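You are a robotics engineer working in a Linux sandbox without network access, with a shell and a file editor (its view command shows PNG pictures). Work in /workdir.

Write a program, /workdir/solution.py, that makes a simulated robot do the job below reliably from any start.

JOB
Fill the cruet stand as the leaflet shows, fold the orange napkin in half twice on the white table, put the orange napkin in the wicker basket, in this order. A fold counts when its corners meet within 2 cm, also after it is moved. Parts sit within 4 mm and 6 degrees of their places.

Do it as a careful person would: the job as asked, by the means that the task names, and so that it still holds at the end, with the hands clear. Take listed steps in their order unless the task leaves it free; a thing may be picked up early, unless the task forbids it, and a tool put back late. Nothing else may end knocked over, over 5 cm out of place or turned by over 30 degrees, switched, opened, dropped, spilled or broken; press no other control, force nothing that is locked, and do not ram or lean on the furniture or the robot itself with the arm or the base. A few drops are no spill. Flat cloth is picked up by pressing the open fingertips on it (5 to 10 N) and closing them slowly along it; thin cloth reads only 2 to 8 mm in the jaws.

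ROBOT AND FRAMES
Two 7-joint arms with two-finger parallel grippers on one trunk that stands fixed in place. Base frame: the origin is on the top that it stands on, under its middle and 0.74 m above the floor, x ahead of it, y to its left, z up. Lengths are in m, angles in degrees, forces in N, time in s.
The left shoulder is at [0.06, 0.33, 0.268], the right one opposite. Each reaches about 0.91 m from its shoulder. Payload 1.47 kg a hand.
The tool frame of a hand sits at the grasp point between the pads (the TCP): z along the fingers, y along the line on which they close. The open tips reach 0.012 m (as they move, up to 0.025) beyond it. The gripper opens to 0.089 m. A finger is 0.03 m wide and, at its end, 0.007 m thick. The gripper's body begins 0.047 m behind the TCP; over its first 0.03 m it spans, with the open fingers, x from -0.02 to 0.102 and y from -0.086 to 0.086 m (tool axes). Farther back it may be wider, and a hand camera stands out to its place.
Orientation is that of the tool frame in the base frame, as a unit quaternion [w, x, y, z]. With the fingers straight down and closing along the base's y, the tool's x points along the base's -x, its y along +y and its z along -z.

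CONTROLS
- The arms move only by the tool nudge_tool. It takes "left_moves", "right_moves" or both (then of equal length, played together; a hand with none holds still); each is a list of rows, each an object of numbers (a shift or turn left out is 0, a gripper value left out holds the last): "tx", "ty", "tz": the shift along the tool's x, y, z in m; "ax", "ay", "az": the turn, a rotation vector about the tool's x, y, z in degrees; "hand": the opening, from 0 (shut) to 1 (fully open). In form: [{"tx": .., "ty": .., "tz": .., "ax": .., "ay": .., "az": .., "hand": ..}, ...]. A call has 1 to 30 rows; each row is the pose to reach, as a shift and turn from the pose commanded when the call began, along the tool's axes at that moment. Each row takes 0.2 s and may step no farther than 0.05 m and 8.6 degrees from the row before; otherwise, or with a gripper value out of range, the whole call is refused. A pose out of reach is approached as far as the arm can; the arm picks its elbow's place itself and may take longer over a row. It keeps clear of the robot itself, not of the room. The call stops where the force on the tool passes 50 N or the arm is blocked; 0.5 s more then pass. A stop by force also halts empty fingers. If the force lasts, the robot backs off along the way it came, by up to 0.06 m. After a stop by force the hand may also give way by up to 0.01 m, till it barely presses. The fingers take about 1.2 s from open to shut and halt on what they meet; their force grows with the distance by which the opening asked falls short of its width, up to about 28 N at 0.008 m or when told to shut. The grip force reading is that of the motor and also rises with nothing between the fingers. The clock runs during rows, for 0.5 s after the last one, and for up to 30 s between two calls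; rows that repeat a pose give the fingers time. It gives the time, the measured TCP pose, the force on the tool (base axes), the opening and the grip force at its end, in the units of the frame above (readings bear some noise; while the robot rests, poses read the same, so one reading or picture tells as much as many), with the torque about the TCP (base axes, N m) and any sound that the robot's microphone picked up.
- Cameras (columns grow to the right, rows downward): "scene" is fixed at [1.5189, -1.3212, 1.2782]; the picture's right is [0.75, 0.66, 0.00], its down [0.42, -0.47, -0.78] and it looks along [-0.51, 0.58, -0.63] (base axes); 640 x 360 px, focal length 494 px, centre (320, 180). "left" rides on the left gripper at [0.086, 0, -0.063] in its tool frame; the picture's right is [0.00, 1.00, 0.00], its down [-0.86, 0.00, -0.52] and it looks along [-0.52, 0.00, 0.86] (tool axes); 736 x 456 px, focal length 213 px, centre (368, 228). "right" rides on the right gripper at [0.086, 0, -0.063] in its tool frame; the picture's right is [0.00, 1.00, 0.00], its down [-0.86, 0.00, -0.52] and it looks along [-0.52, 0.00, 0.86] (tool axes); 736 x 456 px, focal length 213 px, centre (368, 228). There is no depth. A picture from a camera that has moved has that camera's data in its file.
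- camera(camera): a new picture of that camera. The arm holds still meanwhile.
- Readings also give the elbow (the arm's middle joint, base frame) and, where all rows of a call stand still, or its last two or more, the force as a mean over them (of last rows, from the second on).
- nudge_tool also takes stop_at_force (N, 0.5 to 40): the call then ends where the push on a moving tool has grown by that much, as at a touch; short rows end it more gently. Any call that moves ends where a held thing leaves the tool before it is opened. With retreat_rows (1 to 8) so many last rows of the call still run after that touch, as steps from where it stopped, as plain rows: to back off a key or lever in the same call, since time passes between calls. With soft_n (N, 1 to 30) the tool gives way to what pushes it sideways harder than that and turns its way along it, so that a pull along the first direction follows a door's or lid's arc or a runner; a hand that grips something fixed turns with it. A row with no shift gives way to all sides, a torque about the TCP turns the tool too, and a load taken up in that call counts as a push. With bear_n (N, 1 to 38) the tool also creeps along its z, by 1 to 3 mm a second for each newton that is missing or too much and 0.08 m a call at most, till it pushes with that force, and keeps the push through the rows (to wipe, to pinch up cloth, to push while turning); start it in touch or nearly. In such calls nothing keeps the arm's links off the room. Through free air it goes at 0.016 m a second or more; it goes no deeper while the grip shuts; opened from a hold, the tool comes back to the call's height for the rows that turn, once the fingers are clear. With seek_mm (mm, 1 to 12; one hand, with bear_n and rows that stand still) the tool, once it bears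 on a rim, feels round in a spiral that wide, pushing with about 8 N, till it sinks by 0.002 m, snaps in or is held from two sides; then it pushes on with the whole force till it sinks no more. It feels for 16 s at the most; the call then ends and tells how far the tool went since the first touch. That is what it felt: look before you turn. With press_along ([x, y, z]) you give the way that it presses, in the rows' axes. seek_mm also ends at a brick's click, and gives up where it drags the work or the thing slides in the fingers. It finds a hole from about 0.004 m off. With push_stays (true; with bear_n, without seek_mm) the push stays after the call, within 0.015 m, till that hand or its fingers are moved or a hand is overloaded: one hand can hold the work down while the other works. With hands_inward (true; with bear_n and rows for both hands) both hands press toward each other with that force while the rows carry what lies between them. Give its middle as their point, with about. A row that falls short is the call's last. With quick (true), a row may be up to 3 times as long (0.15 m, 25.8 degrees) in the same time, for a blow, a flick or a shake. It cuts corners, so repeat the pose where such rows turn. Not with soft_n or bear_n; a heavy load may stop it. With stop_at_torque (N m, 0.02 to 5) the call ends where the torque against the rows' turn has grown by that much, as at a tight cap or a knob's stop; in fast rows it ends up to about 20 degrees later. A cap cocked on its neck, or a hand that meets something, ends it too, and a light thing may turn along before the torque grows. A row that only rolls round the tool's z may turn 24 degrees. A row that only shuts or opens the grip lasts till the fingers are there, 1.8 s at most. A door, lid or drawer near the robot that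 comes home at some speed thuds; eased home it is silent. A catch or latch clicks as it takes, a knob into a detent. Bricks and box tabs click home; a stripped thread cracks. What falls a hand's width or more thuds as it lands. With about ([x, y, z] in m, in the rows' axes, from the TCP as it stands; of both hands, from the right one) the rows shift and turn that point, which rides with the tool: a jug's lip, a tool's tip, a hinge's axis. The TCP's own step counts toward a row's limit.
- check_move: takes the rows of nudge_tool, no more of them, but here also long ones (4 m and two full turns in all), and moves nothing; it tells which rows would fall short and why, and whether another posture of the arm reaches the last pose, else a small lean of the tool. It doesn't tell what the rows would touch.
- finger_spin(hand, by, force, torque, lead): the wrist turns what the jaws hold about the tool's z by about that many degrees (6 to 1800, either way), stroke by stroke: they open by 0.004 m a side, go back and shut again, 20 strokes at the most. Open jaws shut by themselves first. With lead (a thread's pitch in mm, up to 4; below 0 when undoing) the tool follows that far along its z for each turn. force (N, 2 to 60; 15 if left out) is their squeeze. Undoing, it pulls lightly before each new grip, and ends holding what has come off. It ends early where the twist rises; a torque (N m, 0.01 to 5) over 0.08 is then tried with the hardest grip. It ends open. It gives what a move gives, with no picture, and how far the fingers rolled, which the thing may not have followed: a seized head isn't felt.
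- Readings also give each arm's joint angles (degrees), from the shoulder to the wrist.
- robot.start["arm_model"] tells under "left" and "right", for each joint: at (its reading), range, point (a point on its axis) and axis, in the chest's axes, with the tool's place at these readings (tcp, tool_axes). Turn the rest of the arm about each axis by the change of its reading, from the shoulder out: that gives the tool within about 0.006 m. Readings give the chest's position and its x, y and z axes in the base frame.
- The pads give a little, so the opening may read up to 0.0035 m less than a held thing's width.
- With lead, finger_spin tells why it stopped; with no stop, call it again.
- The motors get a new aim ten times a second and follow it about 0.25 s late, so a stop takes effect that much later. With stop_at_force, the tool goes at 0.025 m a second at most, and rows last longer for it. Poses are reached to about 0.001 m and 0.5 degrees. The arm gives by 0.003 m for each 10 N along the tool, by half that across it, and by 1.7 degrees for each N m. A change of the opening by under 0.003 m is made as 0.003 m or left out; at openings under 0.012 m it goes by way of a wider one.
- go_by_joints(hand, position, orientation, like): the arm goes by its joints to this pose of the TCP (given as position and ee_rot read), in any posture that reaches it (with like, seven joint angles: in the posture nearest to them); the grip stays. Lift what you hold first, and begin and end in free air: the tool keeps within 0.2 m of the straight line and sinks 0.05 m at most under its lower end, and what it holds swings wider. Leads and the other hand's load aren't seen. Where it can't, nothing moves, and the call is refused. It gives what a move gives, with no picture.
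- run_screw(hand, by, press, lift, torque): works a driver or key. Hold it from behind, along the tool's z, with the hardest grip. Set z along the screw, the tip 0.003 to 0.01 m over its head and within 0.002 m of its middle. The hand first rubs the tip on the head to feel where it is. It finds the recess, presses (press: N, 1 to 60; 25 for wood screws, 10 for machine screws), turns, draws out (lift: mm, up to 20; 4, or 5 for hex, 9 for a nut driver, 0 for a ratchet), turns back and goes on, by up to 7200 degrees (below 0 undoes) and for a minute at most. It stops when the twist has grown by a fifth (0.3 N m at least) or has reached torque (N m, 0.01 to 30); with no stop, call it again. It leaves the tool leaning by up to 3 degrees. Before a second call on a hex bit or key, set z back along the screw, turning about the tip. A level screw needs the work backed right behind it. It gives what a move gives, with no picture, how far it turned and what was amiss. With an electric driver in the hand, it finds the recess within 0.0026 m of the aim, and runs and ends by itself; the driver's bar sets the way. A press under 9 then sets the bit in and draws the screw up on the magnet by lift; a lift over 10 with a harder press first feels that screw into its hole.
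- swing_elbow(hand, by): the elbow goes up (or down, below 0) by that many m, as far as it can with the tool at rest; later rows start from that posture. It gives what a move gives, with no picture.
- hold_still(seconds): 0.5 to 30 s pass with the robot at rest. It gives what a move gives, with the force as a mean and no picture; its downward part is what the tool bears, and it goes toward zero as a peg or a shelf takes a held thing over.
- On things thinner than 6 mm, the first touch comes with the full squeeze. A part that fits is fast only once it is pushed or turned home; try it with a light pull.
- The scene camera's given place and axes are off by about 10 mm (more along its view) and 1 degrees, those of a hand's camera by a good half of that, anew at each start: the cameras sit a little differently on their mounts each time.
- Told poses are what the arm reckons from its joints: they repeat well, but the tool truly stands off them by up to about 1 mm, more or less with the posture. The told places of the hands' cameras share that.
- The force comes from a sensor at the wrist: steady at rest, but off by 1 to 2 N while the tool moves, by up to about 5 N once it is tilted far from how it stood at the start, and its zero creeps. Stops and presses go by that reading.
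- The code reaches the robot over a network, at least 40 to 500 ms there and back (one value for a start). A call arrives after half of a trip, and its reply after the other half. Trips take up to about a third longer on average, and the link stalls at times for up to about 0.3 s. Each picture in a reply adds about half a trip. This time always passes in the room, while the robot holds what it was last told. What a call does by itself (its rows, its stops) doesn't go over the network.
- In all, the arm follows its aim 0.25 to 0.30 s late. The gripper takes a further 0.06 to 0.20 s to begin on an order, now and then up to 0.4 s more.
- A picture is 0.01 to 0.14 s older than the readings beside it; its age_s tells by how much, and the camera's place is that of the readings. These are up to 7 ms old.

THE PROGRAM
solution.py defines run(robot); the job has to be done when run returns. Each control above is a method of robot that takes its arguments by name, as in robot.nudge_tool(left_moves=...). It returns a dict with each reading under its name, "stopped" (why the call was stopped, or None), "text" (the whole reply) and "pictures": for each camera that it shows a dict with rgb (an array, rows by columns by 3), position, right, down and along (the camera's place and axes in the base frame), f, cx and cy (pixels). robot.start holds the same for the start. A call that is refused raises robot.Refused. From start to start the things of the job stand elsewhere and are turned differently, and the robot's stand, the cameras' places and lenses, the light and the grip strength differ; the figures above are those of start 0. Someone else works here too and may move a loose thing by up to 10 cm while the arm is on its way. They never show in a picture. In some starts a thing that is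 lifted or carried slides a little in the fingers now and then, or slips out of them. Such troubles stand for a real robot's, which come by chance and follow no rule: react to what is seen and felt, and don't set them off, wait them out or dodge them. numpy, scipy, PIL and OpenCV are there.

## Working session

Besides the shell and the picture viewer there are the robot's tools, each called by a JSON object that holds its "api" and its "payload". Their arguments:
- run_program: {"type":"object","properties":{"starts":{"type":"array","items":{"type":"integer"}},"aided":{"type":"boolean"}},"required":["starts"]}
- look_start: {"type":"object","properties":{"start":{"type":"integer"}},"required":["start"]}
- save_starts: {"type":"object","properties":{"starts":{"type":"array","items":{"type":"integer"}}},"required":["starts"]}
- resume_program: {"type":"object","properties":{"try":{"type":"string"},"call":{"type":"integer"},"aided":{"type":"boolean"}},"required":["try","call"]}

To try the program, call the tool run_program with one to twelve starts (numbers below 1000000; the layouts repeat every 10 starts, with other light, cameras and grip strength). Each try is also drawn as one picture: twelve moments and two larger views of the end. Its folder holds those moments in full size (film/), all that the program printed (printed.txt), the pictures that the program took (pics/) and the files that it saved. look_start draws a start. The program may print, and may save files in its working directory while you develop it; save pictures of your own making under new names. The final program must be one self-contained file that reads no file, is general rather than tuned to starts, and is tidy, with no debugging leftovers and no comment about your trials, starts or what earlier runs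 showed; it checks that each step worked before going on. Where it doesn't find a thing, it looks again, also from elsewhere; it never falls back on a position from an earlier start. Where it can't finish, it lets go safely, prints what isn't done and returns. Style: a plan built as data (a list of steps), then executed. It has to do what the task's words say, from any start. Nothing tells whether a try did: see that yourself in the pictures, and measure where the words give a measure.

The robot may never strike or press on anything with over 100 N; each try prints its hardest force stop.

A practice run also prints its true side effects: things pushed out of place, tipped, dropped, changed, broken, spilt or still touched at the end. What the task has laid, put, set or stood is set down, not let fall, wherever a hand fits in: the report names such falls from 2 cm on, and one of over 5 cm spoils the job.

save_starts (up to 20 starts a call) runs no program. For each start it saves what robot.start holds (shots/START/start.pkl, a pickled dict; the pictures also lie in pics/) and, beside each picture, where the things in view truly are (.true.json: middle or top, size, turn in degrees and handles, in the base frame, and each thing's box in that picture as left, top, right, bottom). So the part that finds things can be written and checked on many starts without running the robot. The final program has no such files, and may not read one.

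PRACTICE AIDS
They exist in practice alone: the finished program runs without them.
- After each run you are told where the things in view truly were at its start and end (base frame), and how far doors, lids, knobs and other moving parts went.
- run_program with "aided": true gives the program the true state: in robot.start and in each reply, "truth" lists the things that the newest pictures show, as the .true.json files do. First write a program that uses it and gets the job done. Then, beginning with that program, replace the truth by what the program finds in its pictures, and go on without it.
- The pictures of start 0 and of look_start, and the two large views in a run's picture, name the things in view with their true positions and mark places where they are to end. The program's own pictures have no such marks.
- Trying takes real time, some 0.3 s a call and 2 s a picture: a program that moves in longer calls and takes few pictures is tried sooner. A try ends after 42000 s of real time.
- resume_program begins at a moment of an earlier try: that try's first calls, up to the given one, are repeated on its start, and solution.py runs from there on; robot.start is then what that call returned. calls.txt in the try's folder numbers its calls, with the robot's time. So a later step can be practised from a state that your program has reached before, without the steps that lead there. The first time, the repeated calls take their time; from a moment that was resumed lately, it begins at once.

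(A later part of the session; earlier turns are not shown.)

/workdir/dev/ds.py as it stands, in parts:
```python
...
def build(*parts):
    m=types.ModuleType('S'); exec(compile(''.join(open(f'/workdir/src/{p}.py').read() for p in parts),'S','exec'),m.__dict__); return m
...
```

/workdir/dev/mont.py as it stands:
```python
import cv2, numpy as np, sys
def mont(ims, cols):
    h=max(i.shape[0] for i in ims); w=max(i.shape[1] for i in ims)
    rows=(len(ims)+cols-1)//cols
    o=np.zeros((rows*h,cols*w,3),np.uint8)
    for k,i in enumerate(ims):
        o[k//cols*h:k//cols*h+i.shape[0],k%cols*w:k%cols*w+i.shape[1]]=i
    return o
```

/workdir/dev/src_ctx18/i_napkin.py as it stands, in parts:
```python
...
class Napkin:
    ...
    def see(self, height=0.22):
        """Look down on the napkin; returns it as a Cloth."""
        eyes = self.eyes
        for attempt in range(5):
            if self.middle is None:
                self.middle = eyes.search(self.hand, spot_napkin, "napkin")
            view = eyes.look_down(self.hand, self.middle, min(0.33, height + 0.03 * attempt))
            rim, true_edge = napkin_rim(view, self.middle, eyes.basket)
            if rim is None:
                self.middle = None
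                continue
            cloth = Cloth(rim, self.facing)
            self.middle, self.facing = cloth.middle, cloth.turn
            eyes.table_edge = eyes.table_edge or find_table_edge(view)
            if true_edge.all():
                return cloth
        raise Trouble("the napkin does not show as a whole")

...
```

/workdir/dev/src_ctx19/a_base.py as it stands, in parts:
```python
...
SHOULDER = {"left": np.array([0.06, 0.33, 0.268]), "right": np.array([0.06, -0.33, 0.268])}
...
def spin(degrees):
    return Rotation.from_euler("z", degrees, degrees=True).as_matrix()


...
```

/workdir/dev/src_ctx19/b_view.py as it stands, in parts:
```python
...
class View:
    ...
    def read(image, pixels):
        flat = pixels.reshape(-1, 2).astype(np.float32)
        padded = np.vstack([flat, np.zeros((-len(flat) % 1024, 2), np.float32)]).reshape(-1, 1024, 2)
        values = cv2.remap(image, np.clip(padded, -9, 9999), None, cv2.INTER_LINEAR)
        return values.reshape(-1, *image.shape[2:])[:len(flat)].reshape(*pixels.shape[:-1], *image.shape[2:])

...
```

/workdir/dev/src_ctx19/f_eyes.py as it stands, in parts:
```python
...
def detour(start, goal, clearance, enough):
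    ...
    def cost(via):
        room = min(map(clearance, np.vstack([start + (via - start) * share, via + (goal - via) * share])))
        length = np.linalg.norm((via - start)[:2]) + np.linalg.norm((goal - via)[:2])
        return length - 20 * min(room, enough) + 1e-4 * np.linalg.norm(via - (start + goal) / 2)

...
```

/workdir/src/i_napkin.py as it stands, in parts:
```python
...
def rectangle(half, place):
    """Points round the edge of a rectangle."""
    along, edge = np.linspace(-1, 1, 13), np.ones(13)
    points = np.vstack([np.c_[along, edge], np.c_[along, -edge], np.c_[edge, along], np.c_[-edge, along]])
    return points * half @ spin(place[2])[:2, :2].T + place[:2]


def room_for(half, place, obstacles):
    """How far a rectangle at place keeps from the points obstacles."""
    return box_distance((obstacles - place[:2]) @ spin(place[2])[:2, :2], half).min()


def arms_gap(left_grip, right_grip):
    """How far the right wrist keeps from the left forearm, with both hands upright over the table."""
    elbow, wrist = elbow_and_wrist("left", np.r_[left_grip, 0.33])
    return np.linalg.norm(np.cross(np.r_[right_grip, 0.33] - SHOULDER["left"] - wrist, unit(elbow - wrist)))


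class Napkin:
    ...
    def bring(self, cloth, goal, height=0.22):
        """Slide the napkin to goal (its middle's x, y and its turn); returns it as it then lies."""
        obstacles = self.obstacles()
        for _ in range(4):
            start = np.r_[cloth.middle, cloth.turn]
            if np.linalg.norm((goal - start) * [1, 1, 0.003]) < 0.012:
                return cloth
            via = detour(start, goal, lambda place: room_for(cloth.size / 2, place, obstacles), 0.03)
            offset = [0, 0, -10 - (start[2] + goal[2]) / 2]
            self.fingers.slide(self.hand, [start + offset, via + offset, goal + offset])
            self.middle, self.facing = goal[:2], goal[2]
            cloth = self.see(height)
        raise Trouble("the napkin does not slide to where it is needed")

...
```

View /tmp/a.png

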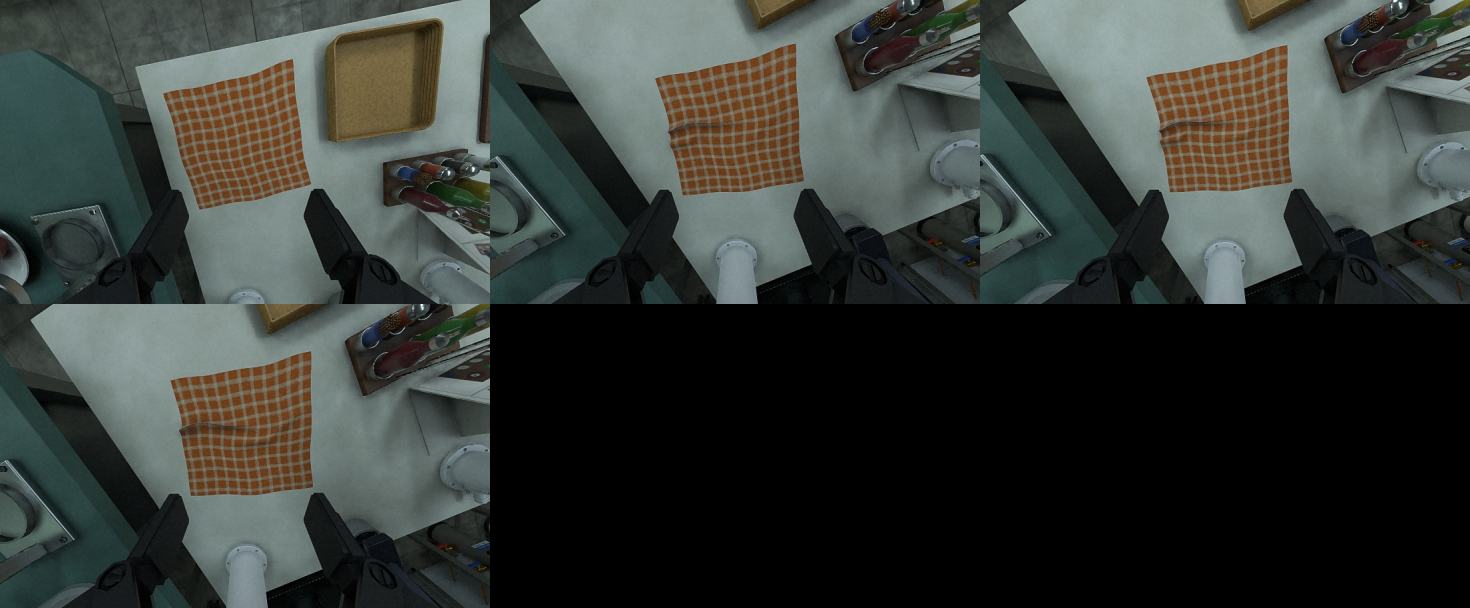

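```bash
cd /workdir; grep -h "## F1\|## F2\|## BASKET" runs/087_start59/log.txt runs/089_start72/log.txt; cd dev; cat > t65.py <<'E'
from ds import *
S=build('a_base','b_view','c_find','h_fingers','i_napkin')
h=S.NAPKIN_HALF; I=S.INSET
for t in (-25.3,-22,-19):
    place=np.array([.409,.155,t])
    lg,rg,re=place[:2]+np.array([(0.019-h,h-I),(0.019-h,I-h),(h+.02,I-h)])@S.spin(t)[:2,:2].T
    print(t,S.arms_gap(lg,rg).round(3),np.linalg.norm(re-S.SHOULDER['right'][:2]).round(3),np.linalg.norm(lg-S.SHOULDER['left'][:2]).round(3),np.linalg.norm(rg-S.SHOULDER['left'][:2]).round(3),S.room_for(np.full(2,h),place,S.rectangle(S.BASKET_HALF,np.array([.699,-.117,-2]))).round(3))
E
python t65.py; cd ..; for r in 090_start82 087_start59 089_start72 090_start80 089_start62 090_start81 090_start88; do grep "fold_once/bring/slide  {'bear" runs/$r/log.txt | head -2 | sed 's/.*} \(L[0-9]* \[[^]]*\]\).*J\[.*, \(.*\)\]/\1 \2/' | tr '\n' ' '; echo $r; done
```

```text
## F1 R (-9,2) L (3,-3) |
## F2 (-8,5) (2,0) (-1,3) MAX 11 z 29 |
## BASKET (-13,4) (-6,8) (-4,11) MAX 13 z 26 |
## F1 R (-10,2) L (4,-7) |
## F2 (-11,6) (0,-5) (-4,1) MAX 15 z 29 |
## BASKET (-16,-2) (-5,-1) (-3,3) MAX 16 z 28 |
-25.3 0.197 0.567 0.257 0.264 0.049
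-22 0.203 0.579 0.248 0.274 0.045
-19 0.208 0.591 0.241 0.283 0.041
L13 [0.3656, 0.2013, 0.0195] 26.2   L6 [0.4065, 0.1552, 0.0199] 2.0   090_start82
L10 [0.4216, 0.2581, 0.0195] 6.4   L8 [0.4086, 0.1561, 0.0196] 4.1   087_start59
L12 [0.4249, 0.2433, 0.0195] 0.0   L6 [0.4057, 0.1819, 0.0195] -3.0   089_start72
L15 [0.3806, 0.3425, 0.0196] 0.2   L6 [0.3961, 0.2482, 0.0192] -6.9   090_start80
L12 [0.4236, 0.2425, 0.0194] -0.6   L9 [0.4035, 0.1212, 0.0191] 5.5   089_start62
L12 [0.4184, 0.4422, 0.0202] -31.0   L6 [0.4027, 0.3285, 0.0201] -25.9   090_start81
L12 [0.4314, 0.2207, 0.0199] 3.5   L6 [0.3987, 0.1547, 0.0199] 4.1   090_start88
```

```bash
cd /workdir; python - <<'E'
def sub(f,a,b):
    s=open(f).read(); assert s.count(a)==1,(f,a,s.count(a)); open(f,'w').write(s.replace(a,b))
sub('src/i_napkin.py','''        for _ in range(4):
            start = np.r_[cloth.middle, cloth.turn]
            if np.linalg.norm((goal - start) * [1, 1, 0.003]) < 0.012:
''','''        for attempt in range(5):
            start = np.r_[cloth.middle, cloth.turn]
            if np.linalg.norm((goal - start)[:2]) < 0.01 + 0.002 * attempt and abs(goal - start)[2] < 3 + 2 * attempt:
''')
sub('src/f_eyes.py','1e-4 * np.linalg.norm(via - (start + goal) / 2)','0.004 * np.linalg.norm(via - (start + goal) / 2)')
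E
grep -n "detour" src/*.py; awk 'length>120' src/*.py; dev/build.sh dev/hooks2.py; cd dev; timeout 550 python mock30.py 2 0 9 2>&1 | tail -8 | cut -c1-500; cd ..
```

```text
src/f_eyes.py:106:def detour(start, goal, clearance, enough):
src/g_cruets.py:332:        via = detour(hold.foot_at(self.arms.pose(self.hand))[:2], goal[:2], self._clearance(cruet), 0.03)
src/i_napkin.py:87:            via = detour(start, goal, lambda place: room_for(cloth.size / 2, place, obstacles), 0.03)
2 206 59 382 3s OK o 4.0 4.0  o 4.0  o 4.0 {'slides': [[0.408, 0.14, -25.853], [0.44, 0.145, 0.0], [0.709, 0.175, 38.0]], 'put_in_basket/_draw_in/spread/nudge_tool l-basket': 9}
0 206 59 382 3s OK o 4.0 4.0  o 4.0  o 4.0 {'slides': [[0.397, 0.243, -25.174], [0.44, 0.245, 0.0], [0.68, 0.297, 44.0]]}
9 217 61 399 3s OK peppe setdown o 4.0 4.0  o 4.0  o 4.0 {'slides': [[0.408, 0.139, -24.523], [0.44, 0.145, -0.0], [0.716, 0.203, 38.0]], 'put_in_basket/_draw_in/spread/nudge_tool l-basket': 9}
```

{"api": "run_program", "payload": {"starts": [90,91,92,93,94,95,96,97,98,99], "aided": true}}

```text
start 90: the program ran to its end; ended at 486 s after 292 calls; force stops 0; side effects: none; picture: runs/091_start90/film.png
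truly, at the start (base frame, m): cruet stand middle [0.485, -0.145, 0.082], turned 90.0 degrees; table oil bottle middle [0.676, -0.338, 0.068], turned 81.0 degrees; green sauce bottle middle [0.765, -0.353, 0.068], turned 81.0 degrees; table vinegar bottle middle [0.587, -0.323, 0.068], turned 81.0 degrees; table salt shaker middle [0.629, -0.406, 0.037], turned 81.0 degrees; table pepper shaker middle [0.767, -0.429, 0.037], turned 81.0 degrees; table paprika shaker middle [0.56, -0.394, 0.037], turned 81.0 degrees; toothpick holder middle [0.698, -0.418, 0.037], turned 81.0 degrees; orange napkin middle [0.663, 0.375, 0.0], its own corners [[0.838, 0.196, 0.001], [0.839, 0.54, 0.001], [0.497, 0.547, 0.001], [0.496, 0.203, 0.001]], 100% lying open; white table top [0.39, -0.025, 0.0], turned 90.0 degrees; wicker basket inside top [0.7, 0.006, 0.004], turned 94.0 degrees; cruet leaflet middle [0.229, -0.368, 0.133], turned 86.0 degrees
truly, at the end (base frame, m): cruet stand middle [0.485, -0.145, 0.082], turned 90.0 degrees; table oil bottle middle [0.461, -0.218, 0.078], turned 81.0 degrees; green sauce bottle middle [0.461, -0.145, 0.078], turned 82.0 degrees; table vinegar bottle middle [0.462, -0.072, 0.078], turned 80.0 degrees; table salt shaker middle [0.527, -0.229, 0.047], turned 88.0 degrees; table pepper shaker middle [0.528, -0.172, 0.047], turned 90.0 degrees; table paprika shaker middle [0.528, -0.118, 0.047], turned 87.0 degrees; toothpick holder middle [0.528, -0.062, 0.047], turned 88.0 degrees; orange napkin middle [0.699, -0.01, 0.008], its own corners [[0.784, 0.07, 0.007], [0.778, 0.071, 0.005], [0.781, 0.07, 0.006], [0.773, 0.075, 0.007]], 26% lying open; wicker basket inside top [0.7, 0.006, 0.004], turned 94.0 degrees; wicker basket middle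 [0.7, 0.006, 0.019], turned 94.0 degrees; brown cruet tray middle [0.671, -0.37, 0.006], turned 81.0 degrees; cruet leaflet middle [0.229, -0.368, 0.133], turned 86.0 degrees
truly, parts that move: burger press plunger slides from 0 (shut) to 85 (open) mm: -0 at the start, -0 to -0 on the way, -0 at the end; salad spinner basket turns from 0 (shut) to 360 (open) degrees: -0 at the start, -0 to -0 on the way, -0 at the end; salad spinner lid turns from 0 (shut) to 105 (open) degrees: -0 at the start, -0 to -0 on the way, -0 at the end
The stand is filled, and the napkin lies folded in the basket.
vineg pick: stopped in row 5 (right hand): the held thing left the tool; the commanded pose is now the measured one peppe rim x1  o 1.9 2.2  F1 R (-9,3,9) L (6,-4) | o 4.1  F2 (-5,6) (5,-6) (0,-2) MAX 15 z 30 | o 9.6  BASKET (-11,5) (-3,0) (-6,1) MAX 12 z 35 |

start 91: the program ran to its end; ended at 540 s after 299 calls; force stops 0; side effects: none; picture: runs/091_start91/film.png
truly, at the start (base frame, m): cruet stand middle [0.485, -0.045, 0.082], turned 90.0 degrees; table oil bottle middle [0.684, -0.261, 0.068], turned 88.0 degrees; green sauce bottle middle [0.774, -0.265, 0.068], turned 88.0 degrees; table vinegar bottle middle [0.594, -0.257, 0.068], turned 88.0 degrees; table salt shaker middle [0.646, -0.334, 0.037], turned 88.0 degrees; table pepper shaker middle [0.785, -0.34, 0.037], turned 88.0 degrees; table paprika shaker middle [0.576, -0.331, 0.037], turned 88.0 degrees; toothpick holder middle [0.716, -0.337, 0.037], turned 88.0 degrees; orange napkin middle [0.612, 0.437, 0.0], its own corners [[0.8, 0.272, 0.001], [0.774, 0.615, 0.001], [0.433, 0.595, 0.001], [0.459, 0.252, 0.001]], 100% lying open; white table top [0.39, 0.075,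 0.0], turned 90.0 degrees; wicker basket inside top [0.693, 0.087, 0.004], turned 91.0 degrees; cruet leaflet middle [0.27, -0.297, 0.133], turned 90.0 degrees
truly, at the end (base frame, m): cruet stand middle [0.485, -0.045, 0.082], turned 90.0 degrees; table oil bottle middle [0.461, -0.116, 0.078], turned 81.0 degrees; green sauce bottle middle [0.46, -0.045, 0.078], turned 83.0 degrees; table vinegar bottle middle [0.461, 0.028, 0.078], turned 80.0 degrees; table salt shaker middle [0.527, -0.129, 0.047], turned 88.0 degrees; table pepper shaker middle [0.527, -0.073, 0.047], turned 82.0 degrees; table paprika shaker middle [0.527, -0.017, 0.047], turned 87.0 degrees; toothpick holder middle [0.527, 0.039, 0.047], turned 88.0 degrees; orange napkin middle [0.68, 0.081, 0.008], its own corners [[0.758, 0.158, 0.007], [0.744, 0.171, 0.005], [0.759, 0.172, 0.005], [0.753, 0.172, 0.006]], 27% lying open; white table top [0.39, 0.075, 0.0], turned 90.0 degrees; wicker basket inside top [0.693, 0.087, 0.004], turned 91.0 degrees; wicker basket middle [0.693, 0.087, 0.019], turned 91.0 degrees; cruet leaflet middle [0.27, -0.297, 0.133], turned 90.0 degrees; brown cruet tray middle [0.682, -0.294, 0.006], turned 88.0 degrees
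truly, parts that move: burger press plunger slides from 0 (shut) to 85 (open) mm: -0 at the start, -0 to -0 on the way, -0 at the end; salad spinner basket turns from 0 (shut) to 360 (open) degrees: -0 at the start, -0 to -0 on the way, -0 at the end; salad spinner lid turns from 0 (shut) to 105 (open) degrees: -0 at the start, -0 to -0 on the way, -0 at the end
The stand is filled, and the napkin lies folded in the basket.
peppe setdown papri rim x1  o 2.4 2.4  F1 R (-3,2) L (14,-6) | o 4.8  F2 (-4,8) (0,2) (-13,8) MAX 15 z 29 | o 8.8  BASKET (-5,14) (1,14) (-14,13) MAX 19 z 35 |

start 92: the program ran to its end; ended at 603 s after 318 calls; force stops 0; side effects: none; picture: runs/091_start92/film.png
truly, at the start (base frame, m): cruet stand middle [0.485, -0.249, 0.082], turned 91.0 degrees; table oil bottle middle [0.639, -0.441, 0.068], turned 93.0 degrees; green sauce bottle middle [0.729, -0.436, 0.068], turned 93.0 degrees; table vinegar bottle middle [0.549, -0.446, 0.068], turned 93.0 degrees; table salt shaker middle [0.608, -0.518, 0.037], turned 93.0 degrees; table pepper shaker middle [0.748, -0.51, 0.037], turned 93.0 degrees; table paprika shaker middle [0.538, -0.521, 0.037], turned 93.0 degrees; toothpick holder middle [0.678, -0.514, 0.037], turned 93.0 degrees; orange napkin middle [0.619, 0.246, 0.0], its own corners [[0.805, 0.078, 0.001], [0.784, 0.421, 0.001], [0.442, 0.407, 0.001], [0.463, 0.064, 0.001]], 100% lying open; white table top [0.39, -0.125, 0.0], turned 90.0 degrees; wicker basket inside top [0.699, -0.117, 0.004], turned 88.0 degrees; cruet leaflet middle [0.239, -0.46, 0.133], turned 93.0 degrees; wicker basket middle [0.699, -0.117, 0.019], turned 88.0 degrees
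truly, at the end (base frame, m): cruet stand middle [0.486, -0.25, 0.082], turned 90.0 degrees; table oil bottle middle [0.461, -0.322, 0.078], turned 102.0 degrees; green sauce bottle middle [0.461, -0.25, 0.078], turned 98.0 degrees; table vinegar bottle middle [0.461, -0.177, 0.078], turned 102.0 degrees; table salt shaker middle [0.528, -0.334, 0.047], turned 112.0 degrees; table pepper shaker middle [0.528, -0.278, 0.047], turned 103.0 degrees; table paprika shaker middle [0.528, -0.222, 0.047], turned 117.0 degrees; toothpick holder middle [0.528, -0.165, 0.047], turned 110.0 degrees; orange napkin middle [0.681, -0.125, 0.009], its own corners [[0.763, -0.049, 0.006], [0.752, -0.037, 0.005], [0.756, -0.039, 0.006], [0.752, -0.038, 0.007]], 27% lying open; white table top [0.39, -0.125, 0.0], turned 90.0 degrees; wicker basket inside top [0.699, -0.117, 0.004], turned 88.0 degrees; wicker basket middle [0.699, -0.117, 0.019], turned 88.0 degrees; brown cruet tray middle [0.641, -0.474, 0.006], turned 93.0 degrees; cruet leaflet middle [0.239, -0.46, 0.133], turned 92.0 degrees
truly, parts that move: burger press plunger slides from 0 (shut) to 85 (open) mm: -0 at the start, -0 to -0 on the way, -0 at the end; salad spinner basket turns from 0 (shut) to 360 (open) degrees: -0 at the start, -0 to -0 on the way, -0 at the end; salad spinner lid turns from 0 (shut) to 105 (open) degrees: -0 at the start, -0 to -0 on the way, -0 at the end; salad spinner crank turns from 0 (shut) to 360 (open) degrees: -0 at the start, -0 to -0 on the way, -0 at the end
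The stand is filled, and the napkin lies folded in the basket.
green pick: stopped in row 5 (right hand): the held thing left the tool; the commanded pose is now the measured one green rim x1  papri rim x2  tooth rim x1  o 2.4 2.4  F1 R (-6,3) L (7,-4) | o 4.0  F2 (-5,7) (0,-1) (-7,3) MAX 9 z 31 | o 9.6  BASKET (-11,11) (-7,10) (-11,12) MAX 16 z 48 |

start 93: the program ran to its end; ended at 554 s after 275 calls; force stops 0; side effects: none; picture: runs/091_start93/film.png
truly, at the start (base frame, m): cruet stand middle [0.466, 0.052, 0.082], turned 91.0 degrees; table oil bottle middle [0.665, -0.169, 0.068], turned 87.0 degrees; green sauce bottle middle [0.755, -0.174, 0.068], turned 87.0 degrees; table vinegar bottle middle [0.575, -0.163, 0.068], turned 87.0 degrees; table salt shaker middle [0.626, -0.241, 0.037], turned 87.0 degrees; table pepper shaker middle [0.765, -0.25, 0.037], turned 87.0 degrees; table paprika shaker middle [0.556, -0.237, 0.037], turned 87.0 degrees; toothpick holder middle [0.696, -0.245, 0.037], turned 87.0 degrees; orange napkin middle [0.645, 0.561, 0.0], its own corners [[0.838, 0.401, 0.001], [0.802, 0.743, 0.001], [0.462, 0.714, 0.001], [0.497, 0.372, 0.001]], 100% lying open; white table top [0.39, 0.175, 0.0], turned 90.0 degrees; wicker basket inside top [0.71, 0.125, 0.004], turned 93.0 degrees
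truly, at the end (base frame, m): cruet stand middle [0.467, 0.052, 0.082], turned 91.0 degrees; table oil bottle middle [0.443, -0.019, 0.078], turned 72.0 degrees; green sauce bottle middle [0.442, 0.053, 0.078], turned 80.0 degrees; table vinegar bottle middle [0.441, 0.124, 0.078], turned 69.0 degrees; table salt shaker middle [0.51, -0.031, 0.047], turned 80.0 degrees; table pepper shaker middle [0.51, 0.024, 0.047], turned 81.0 degrees; table paprika shaker middle [0.509, 0.081, 0.047], turned 77.0 degrees; toothpick holder middle [0.508, 0.136, 0.047], turned 80.0 degrees; orange napkin middle [0.696, 0.124, 0.008], its own corners [[0.761, 0.21, 0.007], [0.758, 0.217, 0.005], [0.766, 0.218, 0.005], [0.754, 0.225, 0.008]], 27% lying open; white table top [0.39, 0.175, 0.0], turned 90.0 degrees; wicker basket inside top [0.71, 0.125, 0.004], turned 93.0 degrees; wicker basket middle [0.71, 0.125, 0.019], turned 93.0 degrees; cruet leaflet middle [0.258, -0.163, 0.133], turned 97.0 degrees; brown cruet tray middle [0.663, -0.202, 0.006], turned 87.0 degrees
truly, parts that move: burger press plunger slides from 0 (shut) to 85 (open) mm: -0 at the start, -0 to -0 on the way, -0 at the end; salad spinner basket turns from 0 (shut) to 360 (open) degrees: -0 at the start, -0 to -0 on the way, -0 at the end; salad spinner lid turns from 0 (shut) to 105 (open) degrees: -0 at the start, -0 to -0 on the way, -0 at the end
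The stand is filled, and the napkin lies folded in the basket.
peppe rim x1  papri rim x1  o 2.2 2.2  F1 R (-5,2) L (11,-6) | o 4.1  F2 (-4,9) (5,-4) (-7,3) MAX 15 z 31 | o 9.6  BASKET (-7,15) (5,8) (-3,7) MAX 16 z 34 |

start 94: the program ran to its end; ended at 478 s after 266 calls; force stops 0; side effects: none; picture: runs/091_start94/film.png
truly, at the start (base frame, m): cruet stand middle [0.485, 0.005, 0.082], turned 90.0 degrees; table oil bottle middle [0.636, -0.18, 0.068], turned 98.0 degrees; green sauce bottle middle [0.725, -0.168, 0.068], turned 98.0 degrees; table vinegar bottle middle [0.547, -0.192, 0.068], turned 98.0 degrees; table salt shaker middle [0.611, -0.259, 0.037], turned 98.0 degrees; table pepper shaker middle [0.75, -0.241, 0.037], turned 98.0 degrees; table paprika shaker middle [0.542, -0.268, 0.037], turned 98.0 degrees; toothpick holder middle [0.68, -0.25, 0.037], turned 98.0 degrees; orange napkin middle [0.647, 0.527, 0.0], its own corners [[0.813, 0.34, 0.001], [0.83, 0.683, 0.001], [0.489, 0.707, 0.001], [0.472, 0.364, 0.001]], 100% lying open; white table top [0.39, 0.125, 0.0], turned 90.0 degrees; wicker basket inside top [0.699, 0.159, 0.004], turned 95.0 degrees; cruet leaflet middle [0.252, -0.215, 0.133], turned 87.0 degrees
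truly, at the end (base frame, m): cruet stand middle [0.485, 0.005, 0.082], turned 90.0 degrees; table oil bottle middle [0.461, -0.066, 0.078], turned 82.0 degrees; green sauce bottle middle [0.461, 0.006, 0.078], turned 84.0 degrees; table vinegar bottle middle [0.461, 0.077, 0.078], turned 82.0 degrees; table salt shaker middle [0.527, -0.079, 0.047], turned 91.0 degrees; table pepper shaker middle [0.527, -0.022, 0.047], turned 87.0 degrees; table paprika shaker middle [0.527, 0.032, 0.047], turned 90.0 degrees; toothpick holder middle [0.527, 0.09, 0.047], turned 90.0 degrees; orange napkin middle [0.673, 0.161, 0.008], its own corners [[0.72, 0.259, 0.007], [0.72, 0.267, 0.005], [0.724, 0.266, 0.005], [0.715, 0.268, 0.006]], 26% lying open; white table top [0.39, 0.125, 0.0], turned 90.0 degrees; wicker basket inside top [0.7, 0.159, 0.004], turned 95.0 degrees; wicker basket middle [0.7, 0.159, 0.019], turned 95.0 degrees; cruet leaflet middle [0.252, -0.215, 0.133], turned 87.0 degrees; brown cruet tray middle [0.64, -0.213, 0.006], turned 98.0 degrees
truly, parts that move: burger press plunger slides from 0 (shut) to 85 (open) mm: -0 at the start, -0 to -0 on the way, -0 at the end; take-away box inner wall turns from 90 (shut) to 0 (open) degrees: 0 at the start, 0 to 0 on the way, 0 at the end; salad spinner basket turns from 0 (shut) to 360 (open) degrees: -0 at the start, -0 to -0 on the way, -0 at the end; salad spinner lid turns from 0 (shut) to 105 (open) degrees: -0 at the start, -0 to -0 on the way, -0 at the end
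The stand is filled, and the napkin lies folded in the basket.
o 2.0 2.0  F1 R (-3,3) L (8,-2) | o 4.1  F2 (-1,6) (3,-1) (-5,1) MAX 8 z 36 | o 2.7  BASKET (-5,9) (4,7) (0,8) MAX 10 z 36 |

start 95: the program ran to its end; ended at 494 s after 276 calls; force stops 0; side effects: none; picture: runs/091_start95/film.png
truly, at the start (base frame, m): cruet stand middle [0.485, -0.095, 0.082], turned 90.0 degrees; table oil bottle middle [0.651, -0.292, 0.068], turned 80.0 degrees; green sauce bottle middle [0.739, -0.307, 0.068], turned 80.0 degrees; table vinegar bottle middle [0.562, -0.276, 0.068], turned 80.0 degrees; table salt shaker middle [0.603, -0.36, 0.037], turned 80.0 degrees; table pepper shaker middle [0.741, -0.384, 0.037], turned 80.0 degrees; table paprika shaker middle [0.534, -0.348, 0.037], turned 80.0 degrees; toothpick holder middle [0.672, -0.372, 0.037], turned 80.0 degrees; orange napkin middle [0.665, 0.389, 0.0], its own corners [[0.834, 0.204, 0.001], [0.846, 0.547, 0.001], [0.505, 0.567, 0.001], [0.492, 0.223, 0.001]], 100% lying open; white table top [0.39, 0.025, 0.0], turned 90.0 degrees; wicker basket inside top [0.706, -0.007, 0.004], turned 98.0 degrees; cruet leaflet middle [0.249, -0.325, 0.133], turned 100.0 degrees
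truly, at the end (base frame, m): cruet stand middle [0.486, -0.095, 0.082], turned 90.0 degrees; table oil bottle middle [0.461, -0.167, 0.078], turned 77.0 degrees; green sauce bottle middle [0.461, -0.094, 0.078], turned 78.0 degrees; table vinegar bottle middle [0.462, -0.023, 0.078], turned 77.0 degrees; table salt shaker middle [0.527, -0.179, 0.047], turned 82.0 degrees; table pepper shaker middle [0.528, -0.123, 0.047], turned 82.0 degrees; table paprika shaker middle [0.529, -0.067, 0.047], turned 80.0 degrees; toothpick holder middle [0.529, -0.011, 0.047], turned 83.0 degrees; orange napkin middle [0.696, -0.019, 0.008], its own corners [[0.757, 0.073, 0.007], [0.761, 0.077, 0.005], [0.766, 0.076, 0.006], [0.755, 0.073, 0.007]], 26% lying open; white table top [0.39, 0.025, 0.0], turned 90.0 degrees; wicker basket inside top [0.706, -0.007, 0.004], turned 98.0 degrees; wicker basket middle [0.706, -0.007, 0.019], turned 98.0 degrees; cruet leaflet middle [0.249, -0.325, 0.133], turned 100.0 degrees; brown cruet tray middle [0.645, -0.324, 0.006], turned 80.0 degrees
truly, parts that move: burger press plunger slides from 0 (shut) to 85 (open) mm: -0 at the start, -0 to -0 on the way, -0 at the end; salad spinner basket turns from 0 (shut) to 360 (open) degrees: -0 at the start, -0 to -0 on the way, -0 at the end; salad spinner lid turns from 0 (shut) to 105 (open) degrees: -0 at the start, -0 to -0 on the way, -0 at the end; salad spinner crank turns from 0 (shut) to 360 (open) degrees: -0 at the start, -0 to -0 on the way, -0 at the end
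The stand is filled, and the napkin lies folded in the basket.
peppe rim x1  papri rim x1  o 2.4 2.1  F1 R (-4,5) L (8,-4) | o 3.9  F2 (-3,5) (1,-3) (-8,2) MAX 10 z 32 | o 7.2  BASKET (-2,0) (9,3) (4,4) MAX 11 z 32 |

start 96: the program ran to its end; ended at 506 s after 271 calls; force stops 0; side effects: none; picture: runs/091_start96/film.png
truly, at the start (base frame, m): cruet stand middle [0.485, -0.145, 0.082], turned 90.0 degrees; table oil bottle middle [0.662, -0.338, 0.068], turned 80.0 degrees; green sauce bottle middle [0.751, -0.353, 0.068], turned 80.0 degrees; table vinegar bottle middle [0.573, -0.323, 0.068], turned 80.0 degrees; table salt shaker middle [0.615, -0.406, 0.037], turned 80.0 degrees; table pepper shaker middle [0.753, -0.429, 0.037], turned 80.0 degrees; table paprika shaker middle [0.546, -0.394, 0.037], turned 80.0 degrees; toothpick holder middle [0.684, -0.418, 0.037], turned 80.0 degrees; orange napkin middle [0.582, 0.348, 0.0], its own corners [[0.793, 0.213, 0.001], [0.716, 0.548, 0.001], [0.381, 0.478, 0.001], [0.458, 0.143, 0.001]], 100% lying open; white table top [0.39, -0.025, 0.0], turned 90.0 degrees; wicker basket inside top [0.693, -0.042, 0.004], turned 92.0 degrees; cruet leaflet middle [0.254, -0.394, 0.133], turned 90.0 degrees
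truly, at the end (base frame, m): cruet stand middle [0.485, -0.145, 0.082], turned 90.0 degrees; table oil bottle middle [0.461, -0.216, 0.078], turned 82.0 degrees; green sauce bottle middle [0.461, -0.146, 0.078], turned 83.0 degrees; table vinegar bottle middle [0.461, -0.073, 0.078], turned 80.0 degrees; table salt shaker middle [0.528, -0.228, 0.047], turned 88.0 degrees; table pepper shaker middle [0.527, -0.173, 0.047], turned 88.0 degrees; table paprika shaker middle [0.527, -0.116, 0.047], turned 88.0 degrees; toothpick holder middle [0.528, -0.061, 0.047], turned 89.0 degrees; orange napkin middle [0.678, -0.055, 0.008], its own corners [[0.753, 0.027, 0.008], [0.754, 0.034, 0.005], [0.757, 0.031, 0.007], [0.748, 0.029, 0.007]], 26% lying open; white table top [0.39, -0.025, 0.0], turned 90.0 degrees; wicker basket inside top [0.693, -0.042, 0.004], turned 92.0 degrees; wicker basket middle [0.693, -0.042, 0.019], turned 92.0 degrees; cruet leaflet middle [0.254, -0.394, 0.133], turned 90.0 degrees; brown cruet tray middle [0.656, -0.37, 0.006], turned 80.0 degrees
truly, parts that move: burger press plunger slides from 0 (shut) to 85 (open) mm: -0 at the start, -0 to -0 on the way, -0 at the end; take-away box inner wall turns from 90 (shut) to 0 (open) degrees: 0 at the start, 0 to 0 on the way, 0 at the end; salad spinner basket turns from 0 (shut) to 360 (open) degrees: -0 at the start, -0 to -0 on the way, -0 at the end; salad spinner lid turns from 0 (shut) to 105 (open) degrees: -0 at the start, -0 to -0 on the way, -0 at the end; salad spinner crank turns from 0 (shut) to 360 (open) degrees: -0 at the start, -0 to -0 on the way, -0 at the end
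The stand is filled, and the napkin lies folded in the basket.
o 1.9 1.9  F1 R (-5,1) L (10,-6) | o 5.5  F2 (-4,5) (4,-2) (-6,4) MAX 11 z 32 | o 7.7  BASKET (-5,2) (4,4) (1,7) MAX 9 z 35 |

start 97: the program ran to its end; ended at 517 s after 271 calls; force stops 0; side effects: none; picture: runs/091_start97/film.png
truly, at the start (base frame, m): cruet stand middle [0.485, -0.145, 0.082], turned 90.0 degrees; table oil bottle middle [0.654, -0.335, 0.068], turned 94.0 degrees; green sauce bottle middle [0.744, -0.329, 0.068], turned 94.0 degrees; table vinegar bottle middle [0.564, -0.341, 0.068], turned 94.0 degrees; table salt shaker middle [0.624, -0.412, 0.037], turned 94.0 degrees; table pepper shaker middle [0.764, -0.402, 0.037], turned 94.0 degrees; table paprika shaker middle [0.555, -0.417, 0.037], turned 94.0 degrees; toothpick holder middle [0.694, -0.407, 0.037], turned 94.0 degrees; orange napkin middle [0.653, 0.349, 0.0], its own corners [[0.836, 0.178, 0.001], [0.821, 0.521, 0.001], [0.479, 0.513, 0.001], [0.494, 0.169, 0.001]], 100% lying open; white table top [0.39, -0.025, 0.0], turned 90.0 degrees; wicker basket inside top [0.694, -0.01, 0.004], turned 88.0 degrees; cruet leaflet middle [0.227, -0.361, 0.133], turned 92.0 degrees
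truly, at the end (base frame, m): cruet stand middle [0.485, -0.145, 0.082], turned 90.0 degrees; table oil bottle middle [0.461, -0.217, 0.078], turned 95.0 degrees; green sauce bottle middle [0.462, -0.144, 0.078], turned 94.0 degrees; table vinegar bottle middle [0.461, -0.072, 0.078], turned 95.0 degrees; table salt shaker middle [0.526, -0.229, 0.047], turned 102.0 degrees; table pepper shaker middle [0.527, -0.173, 0.047], turned 100.0 degrees; table paprika shaker middle [0.527, -0.117, 0.047], turned 104.0 degrees; toothpick holder middle [0.527, -0.061, 0.047], turned 98.0 degrees; orange napkin middle [0.68, -0.012, 0.008], its own corners [[0.756, 0.064, 0.008], [0.757, 0.074, 0.005], [0.761, 0.075, 0.006], [0.752, 0.076, 0.006]], 27% lying open; white table top [0.39, -0.025, 0.0], turned 90.0 degrees; wicker basket inside top [0.694, -0.01, 0.004], turned 88.0 degrees; wicker basket middle [0.694, -0.01, 0.019], turned 88.0 degrees; brown cruet tray middle [0.656, -0.368, 0.006], turned 94.0 degrees; cruet leaflet middle [0.227, -0.361, 0.133], turned 92.0 degrees
truly, parts that move: burger press plunger slides from 0 (shut) to 85 (open) mm: -0 at the start, -0 to -0 on the way, -0 at the end; salad spinner basket turns from 0 (shut) to 360 (open) degrees: -0 at the start, -0 to -0 on the way, -0 at the end; salad spinner lid turns from 0 (shut) to 105 (open) degrees: -0 at the start, -0 to -0 on the way, -0 at the end
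The stand is filled, and the napkin lies folded in the basket.
tooth rim x1  o 1.9 2.5  F1 R (-2,3) L (8,-4) | o 4.0  F2 (-3,6) (1,-1) (-6,2) MAX 8 z 30 | o 10.9  BASKET (-4,12) (5,11) (1,10) MAX 12 z 31 |

start 98: the program ran to its end; ended at 662 s after 320 calls; force stops 0; side effects: none; picture: runs/091_start98/film.png
truly, at the start (base frame, m): cruet stand middle [0.472, -0.242, 0.082], turned 89.0 degrees; table oil bottle middle [0.676, -0.435, 0.068], turned 96.0 degrees; green sauce bottle middle [0.765, -0.425, 0.068], turned 96.0 degrees; table vinegar bottle middle [0.586, -0.445, 0.068], turned 96.0 degrees; table salt shaker middle [0.649, -0.514, 0.037], turned 96.0 degrees; table pepper shaker middle [0.788, -0.498, 0.037], turned 96.0 degrees; table paprika shaker middle [0.58, -0.521, 0.037], turned 96.0 degrees; toothpick holder middle [0.719, -0.506, 0.037], turned 96.0 degrees; orange napkin middle [0.638, 0.286, 0.0], its own corners [[0.808, 0.102, 0.001], [0.818, 0.445, 0.001], [0.477, 0.463, 0.001], [0.466, 0.119, 0.001]], 100% lying open; white table top [0.39, -0.125, 0.0], turned 90.0 degrees; wicker basket inside top [0.697, -0.11, 0.004], turned 100.0 degrees; cruet leaflet middle [0.269, -0.472, 0.133], turned 95.0 degrees; wicker basket middle [0.697, -0.11, 0.019], turned 100.0 degrees
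truly, at the end (base frame, m): cruet stand middle [0.472, -0.243, 0.082], turned 88.0 degrees; table oil bottle middle [0.447, -0.313, 0.078], turned 103.0 degrees; green sauce bottle middle [0.448, -0.242, 0.078], turned 101.0 degrees; table vinegar bottle middle [0.45, -0.17, 0.078], turned 107.0 degrees; table salt shaker middle [0.511, -0.328, 0.047], turned 113.0 degrees; table pepper shaker middle [0.513, -0.271, 0.047], turned 105.0 degrees; table paprika shaker middle [0.514, -0.216, 0.047], turned 115.0 degrees; toothpick holder middle [0.516, -0.159, 0.047], turned 110.0 degrees; orange napkin middle [0.691, -0.121, 0.009], its own corners [[0.746, -0.026, 0.007], [0.763, -0.038, 0.005], [0.764, -0.033, 0.008], [0.732, -0.007, 0.005]], 27% lying open; white table top [0.39, -0.125, 0.0], turned 90.0 degrees; wicker basket inside top [0.697, -0.11, 0.004], turned 100.0 degrees; wicker basket middle [0.697, -0.11, 0.019], turned 100.0 degrees; cruet leaflet middle [0.269, -0.472, 0.133], turned 95.0 degrees; brown cruet tray middle [0.679, -0.468, 0.006], turned 96.0 degrees
truly, parts that move: burger press plunger slides from 0 (shut) to 85 (open) mm: -0 at the start, -0 to -0 on the way, -0 at the end; salad spinner basket turns from 0 (shut) to 360 (open) degrees: -0 at the start, -0 to -0 on the way, -0 at the end; salad spinner lid turns from 0 (shut) to 105 (open) degrees: -0 at the start, -0 to -0 on the way, -0 at the end; salad spinner crank turns from 0 (shut) to 360 (open) degrees: -0 at the start, -0 to -0 on the way, -0 at the end
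The stand is filled, and the napkin lies folded in the basket.
salt  rim x2  peppe setdown tooth rim x1  o 2.3 2.3  F1 R (-6,3) L (6,-3) | o 3.4 BAD o 4.2  F2 (-10,20) (13,-13) (7,-10) MAX 40 z 32 | o 2.7  BASKET (-14,19) (18,-7) (17,-12) MAX 43 z 38 |

start 99: the program ran to its end; ended at 525 s after 284 calls; force stops 0; side effects: none; picture: runs/091_start99/film.png
truly, at the start (base frame, m): cruet stand middle [0.464, -0.236, 0.082], turned 92.0 degrees; table oil bottle middle [0.669, -0.44, 0.068], turned 94.0 degrees; green sauce bottle middle [0.759, -0.433, 0.068], turned 94.0 degrees; table vinegar bottle middle [0.579, -0.446, 0.068], turned 94.0 degrees; table salt shaker middle [0.639, -0.517, 0.037], turned 94.0 degrees; table pepper shaker middle [0.779, -0.507, 0.037], turned 94.0 degrees; table paprika shaker middle [0.57, -0.522, 0.037], turned 94.0 degrees; toothpick holder middle [0.709, -0.512, 0.037], turned 94.0 degrees; orange napkin middle [0.611, 0.243, 0.0], its own corners [[0.772, 0.051, 0.001], [0.798, 0.394, 0.001], [0.458, 0.427, 0.001], [0.432, 0.084, 0.001]], 100% lying open; white table top [0.39, -0.125, 0.0], turned 90.0 degrees; wicker basket inside top [0.706, -0.089, 0.004], turned 88.0 degrees; cruet leaflet middle [0.261, -0.465, 0.133], turned 93.0 degrees
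truly, at the end (base frame, m): cruet stand middle [0.464, -0.236, 0.082], turned 92.0 degrees; table oil bottle middle [0.442, -0.308, 0.078], turned 107.0 degrees; green sauce bottle middle [0.44, -0.235, 0.078], turned 104.0 degrees; table vinegar bottle middle [0.438, -0.165, 0.078], turned 108.0 degrees; table salt shaker middle [0.509, -0.317, 0.047], turned 114.0 degrees; table pepper shaker middle [0.507, -0.263, 0.047], turned 106.0 degrees; table paprika shaker middle [0.505, -0.206, 0.047], turned 117.0 degrees; toothpick holder middle [0.504, -0.15, 0.047], turned 112.0 degrees; orange napkin middle [0.685, -0.097, 0.008], its own corners [[0.765, -0.016, 0.007], [0.759, -0.014, 0.005], [0.764, -0.014, 0.006], [0.761, -0.012, 0.006]], 26% lying open; wicker basket inside top [0.706, -0.089, 0.004], turned 88.0 degrees; wicker basket middle [0.706, -0.089, 0.019], turned 88.0 degrees; cruet leaflet middle [0.261, -0.465, 0.133], turned 93.0 degrees; brown cruet tray middle [0.671, -0.473, 0.006], turned 94.0 degrees
truly, parts that move: burger press plunger slides from 0 (shut) to 85 (open) mm: -0 at the start, -0 to -0 on the way, -0 at the end; take-away box inner wall turns from 90 (shut) to 0 (open) degrees: 0 at the start, 0 to 0 on the way, 0 at the end; salad spinner basket turns from 0 (shut) to 360 (open) degrees: -0 at the start, -0 to -0 on the way, -0 at the end; salad spinner lid turns from 0 (shut) to 105 (open) degrees: -0 at the start, -0 to -0 on the way, -0 at the end; salad spinner crank turns from 0 (shut) to 360 (open) degrees: -0 at the start, -0 to -0 on the way, -0 at the end
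The stand is filled, and the napkin lies folded in the basket.
peppe setdown o 2.2 1.9  F1 R (-2,5) L (7,-3) | o 4.1  F2 (0,5) (4,-3) (-4,1) MAX 8 z 34 | o 3.0  BASKET (-4,4) (-1,2) (-6,2) MAX 6 z 40 |
```

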